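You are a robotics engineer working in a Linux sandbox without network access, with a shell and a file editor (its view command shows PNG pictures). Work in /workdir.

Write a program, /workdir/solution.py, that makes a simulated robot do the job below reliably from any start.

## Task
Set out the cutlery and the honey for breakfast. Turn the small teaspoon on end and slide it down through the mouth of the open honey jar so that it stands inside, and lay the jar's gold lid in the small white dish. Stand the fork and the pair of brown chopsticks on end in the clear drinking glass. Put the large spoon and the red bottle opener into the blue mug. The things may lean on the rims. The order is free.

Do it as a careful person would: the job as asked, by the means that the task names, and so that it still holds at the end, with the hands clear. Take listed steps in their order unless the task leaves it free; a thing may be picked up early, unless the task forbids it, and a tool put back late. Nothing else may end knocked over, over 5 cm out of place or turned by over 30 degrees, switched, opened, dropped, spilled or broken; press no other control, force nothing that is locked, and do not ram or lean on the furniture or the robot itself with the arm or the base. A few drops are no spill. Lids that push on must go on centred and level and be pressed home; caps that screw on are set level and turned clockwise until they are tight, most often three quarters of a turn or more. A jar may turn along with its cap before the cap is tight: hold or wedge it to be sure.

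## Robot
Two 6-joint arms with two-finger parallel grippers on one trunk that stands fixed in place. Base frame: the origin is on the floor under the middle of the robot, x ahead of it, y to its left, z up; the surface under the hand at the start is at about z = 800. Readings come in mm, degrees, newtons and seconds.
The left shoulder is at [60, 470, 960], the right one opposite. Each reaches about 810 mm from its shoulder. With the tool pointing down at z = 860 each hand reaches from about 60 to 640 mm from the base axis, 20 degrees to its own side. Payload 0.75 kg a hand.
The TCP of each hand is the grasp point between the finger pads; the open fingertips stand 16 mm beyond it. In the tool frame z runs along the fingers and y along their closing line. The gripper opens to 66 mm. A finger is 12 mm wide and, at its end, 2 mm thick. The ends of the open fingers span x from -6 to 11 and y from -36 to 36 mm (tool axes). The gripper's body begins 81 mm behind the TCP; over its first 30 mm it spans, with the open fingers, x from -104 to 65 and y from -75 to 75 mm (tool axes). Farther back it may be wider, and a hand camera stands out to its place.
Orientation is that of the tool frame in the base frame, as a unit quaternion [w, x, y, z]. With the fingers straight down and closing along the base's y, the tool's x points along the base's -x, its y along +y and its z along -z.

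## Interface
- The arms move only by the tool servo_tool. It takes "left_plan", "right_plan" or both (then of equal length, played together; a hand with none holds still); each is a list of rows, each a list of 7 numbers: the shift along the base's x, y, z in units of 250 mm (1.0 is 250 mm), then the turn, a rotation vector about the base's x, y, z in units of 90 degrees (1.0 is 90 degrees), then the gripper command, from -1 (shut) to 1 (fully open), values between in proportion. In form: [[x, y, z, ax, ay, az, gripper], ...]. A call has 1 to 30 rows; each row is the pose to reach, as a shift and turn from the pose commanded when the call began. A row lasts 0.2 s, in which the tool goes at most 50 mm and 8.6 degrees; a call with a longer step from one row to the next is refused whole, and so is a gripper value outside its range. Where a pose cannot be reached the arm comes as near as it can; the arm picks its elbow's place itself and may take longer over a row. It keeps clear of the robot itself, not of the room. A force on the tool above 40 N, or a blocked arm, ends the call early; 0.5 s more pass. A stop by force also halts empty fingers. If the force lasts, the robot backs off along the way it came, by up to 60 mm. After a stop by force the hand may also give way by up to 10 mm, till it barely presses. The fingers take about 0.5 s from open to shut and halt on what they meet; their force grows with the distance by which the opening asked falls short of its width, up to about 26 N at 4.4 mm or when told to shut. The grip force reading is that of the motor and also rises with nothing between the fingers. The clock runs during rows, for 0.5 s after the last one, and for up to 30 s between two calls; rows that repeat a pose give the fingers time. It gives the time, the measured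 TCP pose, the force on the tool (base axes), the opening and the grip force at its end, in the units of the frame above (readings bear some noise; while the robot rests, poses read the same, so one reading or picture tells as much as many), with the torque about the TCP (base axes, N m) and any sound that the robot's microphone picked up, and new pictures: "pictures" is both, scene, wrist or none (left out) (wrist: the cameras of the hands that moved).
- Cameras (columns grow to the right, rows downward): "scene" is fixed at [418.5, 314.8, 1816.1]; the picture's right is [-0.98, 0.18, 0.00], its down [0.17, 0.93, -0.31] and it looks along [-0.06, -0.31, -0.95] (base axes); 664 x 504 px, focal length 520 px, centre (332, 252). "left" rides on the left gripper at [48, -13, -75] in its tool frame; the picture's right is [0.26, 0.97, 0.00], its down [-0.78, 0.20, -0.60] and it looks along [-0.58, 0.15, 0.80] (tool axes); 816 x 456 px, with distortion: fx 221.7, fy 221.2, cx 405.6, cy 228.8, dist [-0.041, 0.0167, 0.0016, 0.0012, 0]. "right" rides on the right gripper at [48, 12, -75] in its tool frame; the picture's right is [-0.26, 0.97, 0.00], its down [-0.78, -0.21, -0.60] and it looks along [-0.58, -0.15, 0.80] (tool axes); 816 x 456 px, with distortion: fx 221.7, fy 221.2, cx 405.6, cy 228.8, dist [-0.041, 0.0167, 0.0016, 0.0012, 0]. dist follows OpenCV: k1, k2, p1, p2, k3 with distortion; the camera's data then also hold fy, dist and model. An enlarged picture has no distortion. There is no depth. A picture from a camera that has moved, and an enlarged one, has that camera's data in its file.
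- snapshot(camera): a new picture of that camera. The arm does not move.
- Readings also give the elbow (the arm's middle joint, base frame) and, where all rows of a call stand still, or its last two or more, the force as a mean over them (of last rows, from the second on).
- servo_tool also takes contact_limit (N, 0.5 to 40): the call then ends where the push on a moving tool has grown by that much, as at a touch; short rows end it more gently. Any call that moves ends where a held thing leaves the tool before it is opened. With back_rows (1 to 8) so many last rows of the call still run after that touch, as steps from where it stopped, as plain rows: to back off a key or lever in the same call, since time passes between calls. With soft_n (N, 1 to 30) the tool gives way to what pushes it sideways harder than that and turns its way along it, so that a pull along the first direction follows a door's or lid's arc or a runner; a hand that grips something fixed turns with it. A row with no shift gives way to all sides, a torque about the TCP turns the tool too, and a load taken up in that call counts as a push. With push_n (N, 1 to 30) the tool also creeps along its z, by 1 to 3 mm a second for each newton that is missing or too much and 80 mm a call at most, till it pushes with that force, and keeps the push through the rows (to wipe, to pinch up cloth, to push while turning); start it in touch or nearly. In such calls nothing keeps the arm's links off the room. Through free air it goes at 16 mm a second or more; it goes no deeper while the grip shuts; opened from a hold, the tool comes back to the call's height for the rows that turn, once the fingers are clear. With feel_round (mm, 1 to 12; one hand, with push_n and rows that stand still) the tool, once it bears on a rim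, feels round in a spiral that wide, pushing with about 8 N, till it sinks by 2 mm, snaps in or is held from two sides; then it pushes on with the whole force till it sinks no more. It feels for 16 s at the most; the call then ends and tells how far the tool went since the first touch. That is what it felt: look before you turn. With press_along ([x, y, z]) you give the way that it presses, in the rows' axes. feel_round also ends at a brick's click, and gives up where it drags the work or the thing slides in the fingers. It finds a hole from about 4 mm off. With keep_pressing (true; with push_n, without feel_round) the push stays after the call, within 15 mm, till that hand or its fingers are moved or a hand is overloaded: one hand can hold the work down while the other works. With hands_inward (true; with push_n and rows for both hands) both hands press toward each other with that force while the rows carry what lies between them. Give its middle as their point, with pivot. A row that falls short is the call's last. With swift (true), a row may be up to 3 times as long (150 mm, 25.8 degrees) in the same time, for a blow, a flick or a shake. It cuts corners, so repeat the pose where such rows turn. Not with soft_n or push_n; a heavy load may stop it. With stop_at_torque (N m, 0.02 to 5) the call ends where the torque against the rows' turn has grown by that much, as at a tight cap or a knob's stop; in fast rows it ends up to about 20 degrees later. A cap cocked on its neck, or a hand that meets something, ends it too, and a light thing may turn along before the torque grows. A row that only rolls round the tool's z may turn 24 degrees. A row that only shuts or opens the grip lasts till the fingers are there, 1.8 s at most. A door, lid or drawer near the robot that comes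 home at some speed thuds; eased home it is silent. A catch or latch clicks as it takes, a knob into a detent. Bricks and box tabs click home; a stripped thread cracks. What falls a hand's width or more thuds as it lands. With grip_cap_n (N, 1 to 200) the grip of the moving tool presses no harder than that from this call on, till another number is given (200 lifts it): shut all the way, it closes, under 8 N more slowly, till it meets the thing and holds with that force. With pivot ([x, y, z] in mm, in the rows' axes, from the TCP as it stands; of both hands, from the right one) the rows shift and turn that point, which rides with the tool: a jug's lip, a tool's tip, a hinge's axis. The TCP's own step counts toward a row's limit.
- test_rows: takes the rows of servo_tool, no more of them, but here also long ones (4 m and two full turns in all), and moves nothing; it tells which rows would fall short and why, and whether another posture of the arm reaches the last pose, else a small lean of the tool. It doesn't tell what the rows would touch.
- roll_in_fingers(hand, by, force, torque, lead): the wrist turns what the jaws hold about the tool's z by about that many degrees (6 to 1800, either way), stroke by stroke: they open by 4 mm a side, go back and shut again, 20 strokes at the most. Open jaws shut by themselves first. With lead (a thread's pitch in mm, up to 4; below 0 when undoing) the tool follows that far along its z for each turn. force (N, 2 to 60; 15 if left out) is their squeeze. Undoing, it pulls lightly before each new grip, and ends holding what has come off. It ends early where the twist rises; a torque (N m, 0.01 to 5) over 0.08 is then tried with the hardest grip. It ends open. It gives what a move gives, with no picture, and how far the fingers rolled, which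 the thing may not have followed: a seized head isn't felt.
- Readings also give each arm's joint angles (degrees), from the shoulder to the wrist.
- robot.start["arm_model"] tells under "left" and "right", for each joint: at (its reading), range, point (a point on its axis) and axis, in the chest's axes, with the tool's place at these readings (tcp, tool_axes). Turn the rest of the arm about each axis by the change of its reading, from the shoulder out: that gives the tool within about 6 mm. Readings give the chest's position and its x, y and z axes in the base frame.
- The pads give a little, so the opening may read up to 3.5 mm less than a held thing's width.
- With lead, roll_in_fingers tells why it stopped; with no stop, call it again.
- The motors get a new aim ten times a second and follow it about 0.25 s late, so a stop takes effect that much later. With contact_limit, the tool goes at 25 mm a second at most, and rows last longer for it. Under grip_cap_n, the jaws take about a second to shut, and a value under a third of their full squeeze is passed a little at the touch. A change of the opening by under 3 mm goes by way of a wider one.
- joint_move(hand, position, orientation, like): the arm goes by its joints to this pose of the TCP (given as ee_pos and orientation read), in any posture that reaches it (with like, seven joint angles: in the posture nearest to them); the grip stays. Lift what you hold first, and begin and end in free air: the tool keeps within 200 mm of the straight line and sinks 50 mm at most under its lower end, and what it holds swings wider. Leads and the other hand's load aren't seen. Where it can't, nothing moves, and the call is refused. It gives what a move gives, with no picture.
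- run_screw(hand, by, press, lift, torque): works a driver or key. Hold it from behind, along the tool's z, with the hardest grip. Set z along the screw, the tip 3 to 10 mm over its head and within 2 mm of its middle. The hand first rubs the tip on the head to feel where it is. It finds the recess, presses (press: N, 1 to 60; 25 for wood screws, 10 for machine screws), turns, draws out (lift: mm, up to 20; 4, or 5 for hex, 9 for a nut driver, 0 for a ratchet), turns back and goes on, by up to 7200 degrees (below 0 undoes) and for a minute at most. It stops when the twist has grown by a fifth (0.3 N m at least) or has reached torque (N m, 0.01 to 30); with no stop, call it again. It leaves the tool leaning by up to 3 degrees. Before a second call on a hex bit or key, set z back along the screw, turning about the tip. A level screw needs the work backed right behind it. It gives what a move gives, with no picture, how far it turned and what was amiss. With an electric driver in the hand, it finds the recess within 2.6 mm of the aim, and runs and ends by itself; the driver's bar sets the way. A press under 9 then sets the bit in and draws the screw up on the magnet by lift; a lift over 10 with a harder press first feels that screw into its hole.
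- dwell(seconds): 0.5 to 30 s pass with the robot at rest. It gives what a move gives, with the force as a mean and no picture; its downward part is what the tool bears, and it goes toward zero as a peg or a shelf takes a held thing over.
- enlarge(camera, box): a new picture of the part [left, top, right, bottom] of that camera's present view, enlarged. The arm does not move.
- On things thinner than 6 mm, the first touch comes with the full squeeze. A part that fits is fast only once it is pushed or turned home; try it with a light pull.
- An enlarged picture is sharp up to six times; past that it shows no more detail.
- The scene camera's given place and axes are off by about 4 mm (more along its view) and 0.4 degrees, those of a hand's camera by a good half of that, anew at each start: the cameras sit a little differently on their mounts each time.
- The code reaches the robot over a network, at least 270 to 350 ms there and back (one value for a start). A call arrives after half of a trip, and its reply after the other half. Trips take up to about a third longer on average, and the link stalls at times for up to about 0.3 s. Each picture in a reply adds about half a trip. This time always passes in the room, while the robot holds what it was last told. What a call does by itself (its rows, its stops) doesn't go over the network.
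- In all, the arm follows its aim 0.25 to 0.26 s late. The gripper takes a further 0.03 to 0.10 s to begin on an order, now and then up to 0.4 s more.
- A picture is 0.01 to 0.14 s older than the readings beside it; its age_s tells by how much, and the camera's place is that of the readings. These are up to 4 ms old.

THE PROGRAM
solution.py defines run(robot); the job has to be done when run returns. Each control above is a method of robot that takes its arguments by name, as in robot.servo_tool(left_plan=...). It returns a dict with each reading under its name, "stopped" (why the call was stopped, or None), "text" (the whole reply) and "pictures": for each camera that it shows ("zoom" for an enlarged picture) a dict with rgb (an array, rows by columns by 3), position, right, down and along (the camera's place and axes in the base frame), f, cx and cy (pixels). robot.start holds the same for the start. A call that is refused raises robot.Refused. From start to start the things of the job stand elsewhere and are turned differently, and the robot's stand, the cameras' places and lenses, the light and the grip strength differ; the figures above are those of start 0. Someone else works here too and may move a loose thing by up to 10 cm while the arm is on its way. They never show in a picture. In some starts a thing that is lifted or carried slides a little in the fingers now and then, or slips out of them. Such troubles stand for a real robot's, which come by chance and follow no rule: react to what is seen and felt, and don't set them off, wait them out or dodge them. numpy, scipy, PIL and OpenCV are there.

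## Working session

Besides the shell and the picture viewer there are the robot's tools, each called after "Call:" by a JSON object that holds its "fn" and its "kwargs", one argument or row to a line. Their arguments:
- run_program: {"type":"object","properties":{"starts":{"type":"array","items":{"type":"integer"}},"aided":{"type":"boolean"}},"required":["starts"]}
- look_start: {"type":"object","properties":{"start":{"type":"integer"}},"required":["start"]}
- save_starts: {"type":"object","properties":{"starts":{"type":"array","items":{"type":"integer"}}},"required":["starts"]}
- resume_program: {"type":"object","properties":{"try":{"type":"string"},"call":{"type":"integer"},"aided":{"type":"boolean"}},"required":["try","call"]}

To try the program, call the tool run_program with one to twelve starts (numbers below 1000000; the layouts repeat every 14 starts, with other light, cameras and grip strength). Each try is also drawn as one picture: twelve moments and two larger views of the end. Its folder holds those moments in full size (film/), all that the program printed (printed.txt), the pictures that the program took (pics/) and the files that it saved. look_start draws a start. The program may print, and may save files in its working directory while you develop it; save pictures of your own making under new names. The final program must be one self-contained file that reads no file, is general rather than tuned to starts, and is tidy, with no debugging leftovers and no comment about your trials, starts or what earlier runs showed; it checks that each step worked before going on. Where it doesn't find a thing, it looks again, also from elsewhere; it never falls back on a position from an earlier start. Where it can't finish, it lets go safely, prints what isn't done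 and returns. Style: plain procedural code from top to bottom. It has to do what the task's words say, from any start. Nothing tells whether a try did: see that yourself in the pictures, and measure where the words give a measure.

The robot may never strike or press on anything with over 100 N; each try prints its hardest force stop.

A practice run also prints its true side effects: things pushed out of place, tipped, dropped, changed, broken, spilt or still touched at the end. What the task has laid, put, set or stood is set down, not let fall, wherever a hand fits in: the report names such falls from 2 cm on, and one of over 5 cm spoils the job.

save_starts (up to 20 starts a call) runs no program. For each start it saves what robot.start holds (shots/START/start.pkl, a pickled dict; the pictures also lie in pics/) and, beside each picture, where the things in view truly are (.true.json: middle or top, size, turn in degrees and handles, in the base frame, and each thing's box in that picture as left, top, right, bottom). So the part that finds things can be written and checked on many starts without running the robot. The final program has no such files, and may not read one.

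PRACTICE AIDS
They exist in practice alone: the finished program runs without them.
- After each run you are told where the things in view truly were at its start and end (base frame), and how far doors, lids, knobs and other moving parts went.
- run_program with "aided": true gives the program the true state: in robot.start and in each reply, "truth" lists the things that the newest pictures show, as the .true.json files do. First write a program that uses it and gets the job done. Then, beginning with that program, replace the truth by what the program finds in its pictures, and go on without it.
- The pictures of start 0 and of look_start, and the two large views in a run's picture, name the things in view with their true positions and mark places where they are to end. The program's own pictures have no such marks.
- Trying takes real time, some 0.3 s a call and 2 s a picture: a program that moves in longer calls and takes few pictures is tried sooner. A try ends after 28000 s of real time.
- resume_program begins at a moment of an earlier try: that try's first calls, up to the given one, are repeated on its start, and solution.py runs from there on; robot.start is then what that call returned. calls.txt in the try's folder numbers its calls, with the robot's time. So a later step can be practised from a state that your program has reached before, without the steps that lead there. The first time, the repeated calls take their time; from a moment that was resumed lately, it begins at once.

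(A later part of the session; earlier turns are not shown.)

```bash
cd /workdir && cat src/90_main.py dev/wrap.py dev/build.py
```

```text
# ---------------------------------------------------------------- handling

NEAR_HEIGHT = 28.0
TRIES = 6


def raised(pose, height):
    return shift(height * UP) @ pose


def go_straight(robot, hand, tool, pace=0.4):
    return follow(robot, hand, line(hand, hand_pose(hand), tool)[1:], pace=pace)


def feel_down(robot, hand, tool, heights, lag):
    """Lower the hand to one height above a pose after another, till it lags behind because it has met something."""
    for height in heights:
        free = go_straight(robot, hand, raised(tool, height), 0.25)
        note("down", height, place(hand_pose(hand)) - place(tool), state["reply"][hand + "_wrist_force"][2], level=1)  # DEV
        if not free or place(hand_pose(hand))[2] > place(tool)[2] + height + lag:
            break


def holding(hand):
    return state["arms"][hand]["gap"] == 0 and opening(hand) > 1.2


def apart(name, a, b):
    """How far a thing's parts are from one another at two poses."""
    points = thing_balls(name)[:, :3] if name in CUTLERY else np.zeros((1, 3))
    return norm(carried(a, points) - carried(b, points), axis=1).max()


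def still_there(name, view):
    """Whether a hand's view shows a thing where it was found; its pose is then made more exact."""
    known = state["things"][name]
    pose, agreement = fit(name, [view], known, lying_spread(name, 5))
    other, other_agreement = fit(name, [view], known, [45, 45, 0, 0, 0, 0])
    note("look %.2f wide %.2f at %.0f" % (agreement, other_agreement, apart(name, pose, other)), versus(name, pose))  # DEV
    keep("look", (name, view, known, pose, last_truth()))  # DEV
    if agreement < CONVINCING[name] or other_agreement > agreement + 0.05 and apart(name, pose, other) > 12:
        return False
    state["things"][name] = pose
    return True


def seen_in_hand(name, hand, in_hand, views, slide):
    """A held thing's pose in the hand as the views show it, or None; it may have slid by about so much."""
    tool = hand_pose(hand)
    spread = [slide, 2, 3, 2, 7, 2] if name in CUTLERY else [3, 1, 2, 1, 4, 0]
    pose, agreement = fit(name, views, tool @ in_hand, spread, tool @ shift(PINCH))
    change = shift(-PINCH) @ inv(tool) @ pose @ inv(in_hand) @ shift(PINCH)  # DEV
    note("in hand %.2f" % agreement, opening(hand), place(change), turn_between(np.eye(4), change), versus(name, pose))  # DEV
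    keep("in hand", (name, views, tool, in_hand, pose, state["things"], last_truth()))  # DEV
    return inv(tool) @ pose if agreement > 0.15 else None


def let_go(robot, hand, gap):
    """Open the fingers and rise."""
    set_fingers(robot, hand, gap)
    go_straight(robot, hand, raised(hand_pose(hand), 50))


def pick_up(robot, name, hold):
    """Grip a thing and lift it; gives its pose in the hand, or None with the hand empty."""
    hand, things = hold["hand"], state["things"]
    if not (travel(robot, hand, inverse(hand, raised(hold["tool"], LOOK_HEIGHT)), FULL_OPENING)
            and still_there(name, close_up(robot, hand, around(name, things[name], 20)))):
        return None
    if not (reach(robot, hand, raised(grasp_pose(name, things[name], hold), NEAR_HEIGHT), hold["gap"])
            and still_there(name, snapshot(robot, hand))):
        let_go(robot, hand, hold["gap"])
        return None

    tool = grasp_pose(name, things[name], hold)
    reach(robot, hand, raised(tool, 12), pace=0.3)
    feel_down(robot, hand, tool, [0] if name == "lid" else [-2, -5, -8], 1.5)
    if place(hand_pose(hand))[2] < place(tool)[2] + 6:
        set_fingers(robot, hand, 0)
    note("shut", opening(hand), round(breadth(name, hold["x"]), 1), place(hand_pose(hand)) - place(tool))  # DEV
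    if holding(hand) and -6 < opening(hand) - breadth(name, hold["x"]) < 4:
        in_hand = inv(hand_pose(hand)) @ things[name]
        in_hand = shift([0, -carried(in_hand, [spine(name, hold["x"]) if name in CUTLERY else UP])[0, 1], 0]) @ in_hand
        if go_straight(robot, hand, raised(tool, LIFT)) and holding(hand):
            seen = seen_in_hand(name, hand, in_hand, [snapshot(robot, hand)], 30)
            if seen is not None and apart(name, seen, in_hand) < 30:
                return in_hand
            feel_down(robot, hand, tool, [8, 3], 3)
    let_go(robot, hand, hold["gap"])
    return None


def lay_down(robot, name, hold, in_hand, pose):
    """Carry a held thing to a pose on the counter and let it go there."""
    hand, tool = hold["hand"], grasp_pose(name, pose, hold)
    for _ in range(3):
        if holding(hand) and travel(robot, hand, inverse(hand, raised(tool, LIFT)), held=(name, in_hand)):
            feel_down(robot, hand, tool, [16, 8, 2], 3)
            state["things"][name] = pose
            let_go(robot, hand, hold["gap"])
            return
        if holding(hand):
            go_straight(robot, hand, raised(hand_pose(hand), 40))


def start_watching(robot, name, hold, way):
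    """Turn the idle hand's camera on the vessel; gives its view and the scene camera's before the thing comes."""
    hand, vessel = hold["hand"], GOALS[name]
    postures = np.vstack([hold["lifted"], inverse(hand, raised(hold["tool"], LOOK_HEIGHT)), way["joints"][[0, 4, 6]]])
    q = viewpoint(OTHER[hand], over_rim(vessel), arm_balls(hand, postures, 40).reshape(-1, 4), way["down"][:3, 1])
    posted = q is not None and travel(robot, OTHER[hand], q, FULL_OPENING)
    views = [close_up(robot, "scene", surroundings(vessel))]
    pose, agreement = fit(vessel, views, state["things"][vessel], lying_spread(vessel, 2))
    if agreement > CONVINCING[vessel]:
        state["things"][vessel] = pose
    if posted:
        views.append(aligned(close_up(robot, OTHER[hand], surroundings(vessel)), vessel))
    return views


def watch(robot, vessel, before):
    """The same views anew; what counts in them is what has changed."""
    return [dict(close_up(robot, view["camera"], surroundings(vessel)), mount=view["mount"], before=view["rgb"]) for view in before]


def vessel_in_place(vessel, views):
    plain = [{key: value for key, value in view.items() if key not in ("before", "field")} for view in views]
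    pose, agreement = fit(vessel, plain, state["things"][vessel], lying_spread(vessel, 4))
    note("vessel %.2f" % agreement, place(pose) - place(state["things"][vessel]), versus(vessel, pose))  # DEV
    return agreement > CONVINCING[vessel] and norm(place(pose) - place(state["things"][vessel])) < 6


def put_in(robot, name, hold, in_hand, before):
    """Take a held thing to its vessel and leave it there. If that fails, it stays in the hand, unless it slipped out."""
    hand, vessel = hold["hand"], GOALS[name]
    way = placing(name, hold, in_hand, joints(hand))
    if not (way and travel(robot, hand, way["joints"][0], held=(name, in_hand))):
        return
    if name in CUTLERY:
        state["ends"][name] = hold["end"]
    for _ in range(3):
        if not (reach(robot, hand, way["above"], within=3) and holding(hand)):
            return
        views = watch(robot, vessel, before)
        seen = seen_in_hand(name, hand, in_hand, [snapshot(robot, hand)] + (views if name in CUTLERY else []), 10)
        way = seen is not None and vessel_in_place(vessel, views) and placing(name, hold, seen, joints(hand), 0.1)
        if not way:
            return
        change, in_hand = apart(name, seen, in_hand), seen
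        if change < 10 and apart(name, hand_pose(hand) @ in_hand, way["above"] @ in_hand) < 15:
            break
    note("way", "az %.0f cost %.1f room %.0f inside %.0f" % (bearing(way["down"][:3, 2]), way["cost"], way["room"], way["inside"]))  # DEV

    if reach(robot, hand, way["above"]) and reach(robot, hand, raised(way["down"], 30), pace=0.4, within=3):
        feel_down(robot, hand, way["down"], [20, 10, 0], 4)
    if not holding(hand):
        go_straight(robot, hand, way["back"] if name == "lid" else shift(place(way["back"]) - place(way["down"])) @ hand_pose(hand))
        return
    seen = seen_in_hand(name, hand, in_hand, [snapshot(robot, hand)], 12)
    pose = hand_pose(hand) @ (in_hand if seen is None else seen)
    depth = place(way["down"] @ in_hand)[2] - place(pose)[2]
    if depth < (-8 if name == "lid" else -40):
        go_straight(robot, hand, way["above"])
        return
    set_fingers(robot, hand, release_gap(name, hold))
    go_straight(robot, hand, way["back"])
    state["things"][name], there = in_vessel(name, hold["end"], watch(robot, vessel, before) + [snapshot(robot, hand)])
    state["ends"][name] = hold["end"]
    if there:
        state["done"].append(name)


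def serve(robot, name):
    """One try at getting a thing into its vessel, or at least to a place from which it can be got there."""
    pose = state["things"][name]
    plan = best_plan(name, pose)
    if plan:
        hold = plan["hold"]
        note(name, {k: v for k, v in hold.items() if k in ("hand", "end", "x", "tilt", "roll", "bank")}, "cost %.1f" % plan["cost"])  # DEV
        before = start_watching(robot, name, hold, plan["way"])
    else:
        anywhere = [(1, x, 0) for x in np.linspace(25, 0.6 * length(name), 5)] if name in CUTLERY else None
        hold = next(iter(grasps(name, pose, anywhere)), None)
        pose = hold and better_place(name, hold)
        note(name, "no plan", hold is not None, pose)  # DEV
        if pose is None:
            return
    in_hand = pick_up(robot, name, hold)
    if in_hand is None:
        return
    if plan:
        put_in(robot, name, hold, in_hand, before)
    if holding(hold["hand"]):
        lay_down(robot, name, hold, in_hand, pose)


# ---------------------------------------------------------------- the job

def get_ready(robot):
    """Bring the arms to a known posture and calibrate them; gives the scene camera's views of the counter."""
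    state.update(reply=robot.start, errors={name: np.zeros(6) for name in EXPECTED_ERRORS}, things={}, done=[], ends={}, arms={})
    state["lenses"] = {camera: view_of(picture, camera) for camera, picture in robot.start["pictures"].items()}
    for hand in HANDS:
        q = inverse(hand, parking(hand))
        x, y, z, w = Rotation.from_matrix(axes(parking(hand))).as_quat()
        state["reply"] = robot.joint_move(hand=hand, position=place(parking(hand)).tolist(), orientation=[w, x, y, z],
                                          like=np.insert(q, 2, 0).tolist())
        state["arms"][hand] = {"aim": q, "slack": np.zeros(6), "gap": FULL_OPENING}
    for _ in range(2):
        tiles = scene_tiles(robot, True)
        good = calibrate(tiles, list(lookouts(robot)))
        note("calibrated", [agreeing(m) for m in state["matches"]], state["errors"]["left"], state["errors"]["right"])  # DEV
        keep("errors", state["errors"])  # DEV
        if min(good.values()) >= 3:
            return tiles
    return None


def to_do():
    return [name for name in GOALS if name not in state["done"]]


def needed():
    """The things that still have to be handled and their vessels, in the order in which they are sought."""
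    return [name for name in CONVINCING if any(name in (piece, GOALS[piece]) for piece in to_do())]


def run(robot):
    tiles = get_ready(robot)
    tries = dict.fromkeys(GOALS, 0 if tiles else TRIES)
    while any(tries[name] < TRIES for name in to_do()):
        survey(robot, needed(), tiles)
        tiles = None
        name = min(to_do(), key=tries.get, default=None)
        if name:
            tries[name] += 1
            if name in state["things"] and GOALS[name] in state["things"]:
                serve(robot, name)
        if any(holding(hand) for hand in HANDS):
            break
        if not to_do():
            for hand in HANDS:
                park(robot, hand)
            for name, pose in strays(robot).items():
                state["things"][name] = pose
                state["done"].remove(name)
    for hand in HANDS:
        park(robot, hand)
    for name in to_do():
        print(f"Not done: the {name} is not in the {GOALS[name]}.")
    if not to_do():
        print("Done: everything is in its place.")


import pickle as _pickle, time as _time, traceback as _tb
np.set_printoptions(precision=1, suppress=True, linewidth=200)
_LOG = []
_run = run
_NOTES = open('notes.txt', 'w')
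def note(*a, level=0):
    print('[%d t=%.0f]' % (sum(1 for e in _LOG if e[0] not in ('start', 'keep')), state.get('reply', {}).get('t', 0)), ' ' * 4 * level, *[x for x in a if not isinstance(x, str) or x], flush=True, file=_NOTES)
NAMES={'teaspoon':'teaspoon','spoon':'large spoon','fork':'fork','bottle opener':'bottle opener','chopsticks':'chopsticks','honey jar':'jar','tumbler':'glass','mug':'mug','dip dish':'dish','lid':'lid'}
def last_truth():
    out = {}
    for e in _LOG:
        if e[0] != 'keep' and not isinstance(e[2], str):
            for t in e[2].get('truth') or []:
                if t['name'] in NAMES: out.pop((t['name'], 'top' in t), 0); out[t['name'], 'top' in t] = t
    return list(out.values())
def versus(name, pose, above=0):
    for t in last_truth():
        if NAMES.get(t['name']) == name and 'centre' in t:
            c = {'lid': [0, 0, 7], 'dish': [0, 0, 15], 'jar': [0, 0, 48], 'glass': [0, 0, 46], 'mug': [18.5, 0, 47]}.get(name) or [length(name) / 2, 0, {'teaspoon': 7, 'large spoon': 9, 'fork': 11, 'bottle opener': 11.5, 'chopsticks': 4.3}[name]]
            d = carried(pose, [c])[0] - t['centre']
            return '%s%s' % (name[:4] if above else 'err', d) if norm(d) > above else ''
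    return ''
def keep(tag, obj):
    _LOG.append(('keep', tag, _copy(obj)))
def _copy(o):
    if isinstance(o, dict): return {k: _copy(v) for k, v in o.items() if k not in ('field', 'fields')}
    if isinstance(o, (list, tuple)): return type(o)(_copy(v) for v in o)
    if isinstance(o, np.ndarray) and o.size < 5000: return o.copy()
    return o
class _Rec:
    def __init__(s, r):
        s._r = r; s.start = r.start; s.Refused = r.Refused
        _LOG.append(('start', {}, r.start))
    def __getattr__(s, n):
        f = getattr(s._r, n)
        def g(**k):
            try:
                r = f(**k)
            except s.Refused as e:
                _LOG.append((n, k, str(e))); note('REFUSED', n, e); raise
            _LOG.append((n, k, r))
            if r.get('stopped'): note('stopped', n, r['stopped'])
            return r
        return g
def run(robot):
    try:
        _run(_Rec(robot))
    except Exception:
        print(_tb.format_exc()); note(_tb.format_exc())
    _pickle.dump(_LOG, open('log.pkl', 'wb'))
"""build.py final | dev [main-file] : put solution.py together from src/"""
import sys, glob
mode = sys.argv[1]
parts = sorted(glob.glob('/workdir/src/*.py'))
if len(sys.argv) > 2:
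    parts = [p for p in parts if not p.endswith('90_main.py')] + [sys.argv[2]]
text = '\n\n\n'.join(open(p).read().strip('\n') for p in parts) + '\n'
if mode == 'final':
    text = ''.join(l for l in text.splitlines(True) if not l.rstrip().endswith('# DEV'))
else:
    text += open('/workdir/dev/wrap.py').read()
open('/workdir/solution.py', 'w').write(text)
```

```bash
cd /workdir && cat dev/lib.py && cat dev/t17.py && cat dev/t23.py && ls runs dev shots | head -100
```

```text
import sys,pickle,time,glob
for f in sorted(glob.glob('/workdir/src/*.py')): exec(compile(open(f).read(),f,'exec'))
np.set_printoptions(precision=1,suppress=True,linewidth=200)
def note(*a,**k): print(*a)
def versus(*a): return ''
def last_truth(): return []
def keep(*a): pass
def load(d): return pickle.load(open(f'/workdir/runs/{d}/log.pkl','rb'))
def kept(L,tag): return [e[2] for e in L if e[0]=='keep' and e[1]==tag]
def save(name,im): cv2.imwrite(f'/workdir/pics/{name}.png',np.clip(im,0,255).astype(np.uint8)[...,::-1] if im.ndim==3 else np.clip(im,0,255).astype(np.uint8))
def sheet(ims,cols):
    h=max(i.shape[0] for i in ims); w=max(i.shape[1] for i in ims)
    out=np.zeros((h*((len(ims)+cols-1)//cols),w*cols,3),np.float32)
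    for k,i in enumerate(ims):
        if i.ndim==2: i=i[...,None]
        out[k//cols*h:k//cols*h+i.shape[0],k%cols*w:k%cols*w+i.shape[1]]=i
    return out
def bright(im,g=0.7): return np.ascontiguousarray(255*(np.clip(im,0,255)/255.)**g,dtype=np.float32)
def views_in(L):
    """all pictures of a log as (call index, view); sets state['reply'] along the way"""
    out=[]; n=0; state['reply']=L[0][2]
    for e in L[1:]:
        if e[0]=='keep': continue
        n+=1
        if isinstance(e[2],str): continue
        if e[0] in('snapshot','enlarge'):
            cam=e[1]['camera']; out.append((n,view_of(list(e[2]['pictures'].values())[0],cam)))
        elif 'left_ee_pos' in e[2]: state['reply']=e[2]
    return out
def zero(): state['errors']={k:np.zeros(6) for k in EXPECTED_ERRORS}
NAMES={'teaspoon':'teaspoon','spoon':'large spoon','fork':'fork','bottle opener':'bottle opener','chopsticks':'chopsticks','honey jar':'jar','tumbler':'glass','mug':'mug','dip dish':'dish','lid':'lid'}
def true_poses(truth):
    out={}
    for t in truth:
        n=NAMES.get(t['name'])
        if n in CUTLERY and 'centre' in t: out[n]=shift(np.r_[t['centre'][:2],TABLE])@spin('z',t['yaw'])@shift([-length(n)/2,0,0])
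        elif n and 'top' in t: out[n]=shift(np.r_[t['top'][:2],TABLE])@spin('z',t['yaw'])
        elif n=='mug' and 'centre' in t: out[n]=shift(np.r_[t['centre'][:2],TABLE])@spin('z',t['yaw'])@shift([-18.5,0,0])
        elif n and n!='mug' and 'centre' in t: out[n]=shift(np.r_[t['centre'][:2],TABLE])
    return out
def draw(view,items,crop=True,size=None,g=0.7,diff=False,margin=25):
    im=bright(view['rgb'],g) if not diff else np.ascontiguousarray(np.clip(128+1.5*(view['rgb'].astype(np.float32)-view['before']),0,255))
    U=[]
    for name,pose,col in items:
        st=outline(name,place(inv(pose)@camera_pose(view))); U.append((project(view,carried(pose,st.mean(1))),col))
    A=np.vstack([u for u,c in U]); lo=np.zeros(2,int); h,w=im.shape[:2]
    if crop:
        lo=np.clip(A.min(0)-margin,0,[w-8,h-8]).astype(int); hi=np.clip(A.max(0)+margin,lo+8,[w,h]).astype(int); im=im[lo[1]:hi[1],lo[0]:hi[0]]
    k=1 if size is None else min(size[0]/im.shape[1],size[1]/im.shape[0])
    im=cv2.resize(im,None,fx=k,fy=k,interpolation=cv2.INTER_LINEAR if k>1 else cv2.INTER_AREA)
    for u,col in U:
        for p in (u-lo+0.5)*k-0.5: cv2.circle(im,(int(round(p[0])),int(round(p[1]))),1,col,-1)
    return im
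def label(im,t): cv2.putText(im,t,(3,13),0,0.45,(255,255,0),1); return im
def moves(L):
    """when things' true places changed"""
    last={}; n=0; out=[]
    for e in L:
        if e[0]=='keep' or isinstance(e[2],str): continue
        n+=1; r=e[2]
        if 'left_ee_pos' in r: R=r
        for t in r.get('truth') or []:
            if t['name'] in NAMES and 'centre' in t:
                c=np.array(t['centre']); k=t['name']
                if k in last and norm(c-last[k][0])>8 and abs(c[2]-last[k][0][2])<4:
                    out.append((k,'call',last[k][2],n-1,'by',c-last[k][0],t['yaw']-last[k][1],'hand dist',[round(norm(np.array(R[h+'_ee_pos'])-last[k][0])) for h in HANDS],'before',last[k][3]))
                last[k]=(c,t['yaw'],n-1,[round(norm(np.array(R[h+'_ee_pos'])-c)) for h in HANDS])
    return out
def slides(L,step=2.5):
    """true centre of held things in the tool's frame, where it changed"""
    errs=kept(L,'errors')[-1]; n=0; last={}; out=[]
    for e in L[1:]:
        if e[0]=='keep': continue
        n+=1
        if isinstance(e[2],str): continue
        r=e[2]
        if 'left_ee_pos' in r: state['reply']=R=r
        state['errors']=errs
        for h in HANDS:
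            if not (1<R[h+'_opening']<60 and R[h+'_finger_force']>20): last.pop(h,0); continue
            for t in r.get('truth') or []:
                if NAMES.get(t['name']) in GOALS and 'centre' in t and t['foot_top_z'][0]>803:
                    c=carried(inv(hand_pose(h)),[t['centre']])[0]
                    if norm(c)<75 and abs(c[1])<16:
                        if h not in last or last[h][0]!=t['name'] or norm(c-last[h][1])>step: out.append((n,t['name'],c,t['tilt'],R[h+'_opening'],h not in last)); last[h]=(t['name'],c)
    return out
exec(open('/workdir/dev/lib.py').read())
zero()
def fake(poses):
    r={}
    for h,p in poses.items():
        x,y,z,w=Rotation.from_matrix(axes(p)).as_quat(); r[h+'_ee_pos']=place(p); r[h+'_orientation']=[w,x,y,z]; r[h+'_opening']=66
    state['reply']=r
for k in (map(int,sys.argv[1:]) if len(sys.argv)>1 else range(14)):
    T=true_poses(__import__('json').load(open(glob.glob(f'shots/{k}/pics/*scene*.true.json')[0]))['things'])
    if len(T)<10: print(k,'missing',[n for n in list(GOALS)+list(FLOOR) if n not in T])
    state['things']=T; state['done']=[]
    for n in GOALS:
        if n not in T or GOALS[n] not in T: continue
        fake({h:parking(h) for h in HANDS}); t=time.time()
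        p=best_plan(n,T[n]); t1=time.time()-t
        if not p: print(k,n,'NONE',len(grasps(n,T[n])),place(T[n]),bearing(T[n][:3,0]),place(T[GOALS[n]])); del T[n]; continue
        h,w=p['hold'],p['way']; H=inv(h['tool'])@T[n]
        worker=arm_balls(h['hand'],np.vstack([h['lifted'],w['joints'][[0,4,6]]]),40).reshape(-1,4)
        v=viewpoint(OTHER[h['hand']],place(T[GOALS[n]])+np.outer([96,130,180],UP),worker,w['down'][:3,1])
        fake({h['hand']:forward(h['hand'],h['lifted']),OTHER[h['hand']]:forward(OTHER[h['hand']],v) if v is not None else parking(OTHER[h['hand']])}); t=time.time()
        r=route(h['hand'],w['joints'][0],10,(n,H))
        print(k,n[:6],h['hand'][0],'end',h['end'],'x',h['x'],'t',h['tilt'],'r',h['roll'],'b',h['bank'],'c %.1f %.1f'%(h['cost'],w['cost']),'az %.0f room %.0f in %.0f'%(bearing(w['down'][:3,2]),w['room'],w['inside']),'view' if v is not None else 'NOVIEW','' if r is not None else 'NOROUTE','%.1fs %.1fs'%(t1,time.time()-t))
        # where it would stand
        S=w['down']@H
        if n!='lid':
            low,down=ends(n,h['end']); c=carried(S,[low])[0]; az=bearing(w['down'][:3,2])
            S=shift(c-12*heading(az))@turn(heading(az+90)*(32-angle_between(axes(S)@down,-UP)))@shift(-c)@S
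        T[n]=S; state['done'].append(n)
exec(open('/workdir/dev/lib.py').read())
zero(); D=pickle.load(open('dev/tiles.pkl','rb'))
N=[]
def note(*a,**k): N.append(a)
for k,(tiles,T,F) in enumerate(D):
    if len(sys.argv)>1 and k%2!=int(sys.argv[1]): continue
    t=time.time(); top=top_view(tiles,MAP_AREA); out=[]; found={}
    off=np.median([carried(F[n],[middle(n)])[0]-carried(T[n],[middle(n)])[0] for n in T],0)
    for n in CONVINCING:
        r=find(n,top,MAP_AREA,found); sc=sorted([f[0] for f in N[-1][1]])[::-1]+[0,0]
        if r:
            found[n]=p=r[0]; d=norm(carried(p,[middle(n)])[0]-carried(T[n],[middle(n)])[0]-off); a=angle_between(p[:3,0],T[n][:3,0]) if n in CUTLERY or n=='mug' else 0
        out.append('%s %.2f/%.2f%s'%(n[:4],sc[0],sc[1],' MISSING' if not r else ' OFF(%d,%d)'%(d,a) if d>7 or a>(12 if n=='mug' else 3) else ''))
    print(k,'%.0fs'%(time.time()-t),*out)
    for v in tiles: v.pop('field',0)
dev:
__pycache__
build.py
err4.pkl
exp1.py
exp2.py
exp3.py
kin.py
lib.py
loc1.pkl
loc3.pkl
loc6.pkl
mk1.py
t1.py
t10.py
t11.py
t12.py
t13.py
t14.py
t15.py
t16.py
t17.py
t18.py
t19.py
t2.py
t20.py
t21.py
t22.py
t23.py
t24.py
t25.py
t26.py
t27.py
t28.py
t29.py
t3.py
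t4.py
t5.py
t6.py
t7.py
t8.py
t9.py
tiles.pkl
vis.py
wrap.py

runs:
002_start0
003_start1
003_start3
003_start6
004_start0
005_start0
006_start0
006_start1
007_start10
007_start11
007_start12
007_start13
007_start2
007_start3
007_start4
007_start5
007_start6
007_start7
007_start8
007_start9
008_start2
008_start3

shots:
0
1
10
11
12
13
2
3
4
5
6
7
8
9
```

View /workdir/start0/pics/000_scene.png

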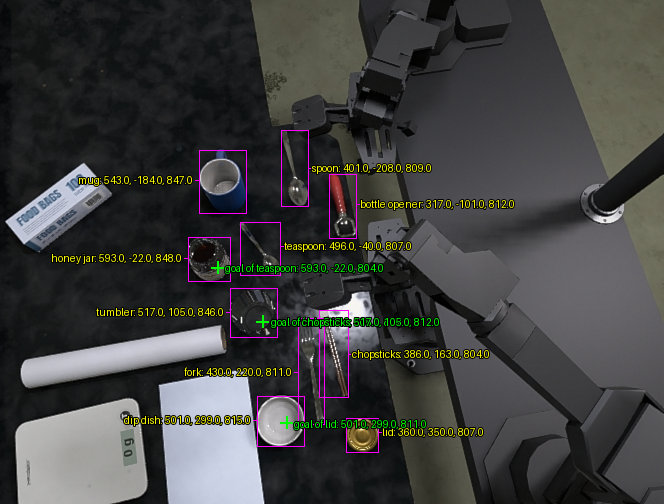

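```bash
cd /workdir && grep -h -E 'down|shut|hand.: ' runs/008_start3/notes.txt | cut -c1-130 | head -70; ls runs/008_start3/pics | wc -l; ls runs/008_start2/pics | wc -l; du -sh runs; df -h . | tail -1
```

```text
[39 t=105]  lid {'tilt': 0, 'roll': 0, 'bank': 0, 'end': 0, 'x': 0, 'hand': 'left'} cost 0.3
[54 t=151]      down 0 [ 0.3 -1.2  0.4] 6.4
[55 t=153]  shut 58.2 59.0 [ 0.1 -1.2 -0.5]
[68 t=177]      down 20 [ 0.2  0.8 19. ] 5.7
[69 t=179]      down 10 [-0.2  0.2 10.3] 6.0
[70 t=181]      down 0 [ 0.1 -0.8  0.7] 5.0
[81 t=197]  teaspoon {'end': 1, 'x': 27, 'tilt': 22, 'roll': 180, 'bank': 10, 'hand': 'left'} cost 6.7
[91 t=227]      down -2 [1.6 0.5 0.2] 9.3
[92 t=229]  shut 1.6 9.0 [2.9 0.4 3.1]
[99 t=243]  bottle opener {'end': 1, 'x': 30, 'tilt': 14, 'roll': 180, 'bank': 0, 'hand': 'right'} cost 1.0
[108 t=273]      down -2 [ 0.9 -0.4 -0.2] 14.5
[109 t=275]  shut 21.8 23.6 [ 2.2 -1.1  0. ]
[124 t=308]      down 20 [-0.2  1.1 22.2] 4.1
[125 t=310]      down 10 [ 0.2  0.9 11.3] 5.2
[126 t=312]      down 0 [ 0.1 -0.1 -0.4] 4.5
[166 t=414]  large spoon {'end': -1, 'x': 114, 'tilt': 14, 'roll': 0, 'bank': 0, 'hand': 'right'} cost 3.6
[180 t=450]      down -2 [ 0.4 -0.1 -0. ] 9.8
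[181 t=452]  shut 2.9 6.8 [-1.1  1.8 -0.1]
[192 t=490]      down 16 [-0.1  0.1 16.7] 5.3
[193 t=492]      down 8 [0.3 0.4 7.9] 6.2
[194 t=494]      down 2 [-0.1 -0.6  1.3] 4.7
[201 t=507]  fork {'end': -1, 'x': 110, 'tilt': 14, 'roll': 0, 'bank': 0, 'hand': 'left'} cost 1.7
[210 t=531]      down -2 [ 0.7 -0.1  0.4] 13.8
[211 t=533]  shut 5.7 5.4 [ 0.6 -0.3  0.4]
[223 t=559]      down 20 [ 0.1 -0.9 19.9] 4.8
[224 t=561]      down 10 [ 0.7 -0.4 10.2] 5.1
[225 t=563]      down 0 [-0.5 -0.1 -0.2] 5.2
[236 t=583]  chopsticks {'end': -1, 'x': 112, 'tilt': 14, 'roll': 0, 'bank': 0, 'hand': 'left'} cost 1.9
[245 t=621]      down -2 [-0.4 -0.1  0.5] 13.7
[246 t=623]  shut 11.2 12.8 [-1.1 -0.8  0.4]
[263 t=657]      down 20 [ 0.  -1.5 20.8] 4.6
[264 t=659]      down 10 [ 1.   0.6 10.5] 6.3
[265 t=661]      down 0 [ 2.3 -0.3  8.1] 10.7
[276 t=681]  teaspoon {'end': 1, 'x': 27, 'tilt': 22, 'roll': 180, 'bank': 10, 'hand': 'left'} cost 7.8
[290 t=713]      down -2 [0.1 0.7 0.1] 10.3
[291 t=713]  stopped servo_tool stopped in row 5 (left hand): the held thing left the tool; the commanded pose is now the measured
[291 t=716]  shut 0.0 9.0 [ 0.9  0.7 -0.1]
[298 t=729]  large spoon {'end': -1, 'x': 114, 'tilt': 14, 'roll': 0, 'bank': 0, 'hand': 'right'} cost 4.0
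[307 t=758]      down -2 [ 0.8 -0.6 -0. ] 10.6
[308 t=760]  shut 3.1 6.8 [-0.2  1.7  0.1]
[320 t=789]      down 20 [-0.4 -0.6 20.6] 0.6
[321 t=791]      down 10 [ 0.1  2.  10.4] 6.1
[322 t=792]      down 0 [ 0.6 -0.8  0. ] 4.2
[333 t=814]  teaspoon {'end': 1, 'x': 36, 'tilt': 22, 'roll': 180, 'bank': 19, 'hand': 'left'} cost 14.7
[342 t=837]      down -2 [0.8 0.2 0.3] 10.7
[343 t=839]  shut 1.1 8.4 [ 3.3 -0.4  2.6]
[350 t=853]  teaspoon {'end': 1, 'x': 27, 'tilt': 14, 'roll': 180, 'bank': 19, 'hand': 'left'} cost 18.0
[363 t=883]      down -2 [0.7 0.  0.5] 11.0
[364 t=885]  shut 0.0 9.0 [ 0.8  0.2 -1.4]
[371 t=899]  teaspoon {'end': 1, 'x': 18, 'tilt': 22, 'roll': 180, 'bank': 19, 'hand': 'left'} cost 32.9
[380 t=922]      down -2 [-0.3  0.4  0.3] 9.2
[381 t=924]  shut 0.0 9.4 [-0.9 -0.6 -1.9]
[397 t=962]      down -2 [1.  1.3 0.6] 10.6
[398 t=965]  shut 3.8 5.1 [-1.1  2.2  0.7]
[402 t=978]      down 16 [ 0.8 -1.  18.2] 5.7
[403 t=980]      down 8 [-0.9  1.3  8. ] 5.0
[404 t=982]      down 2 [ 0.5 -1.2  1.7] 3.6
334
492
2.2G	runs
/dev/vda        252G  4.0G   78G   5% /
```

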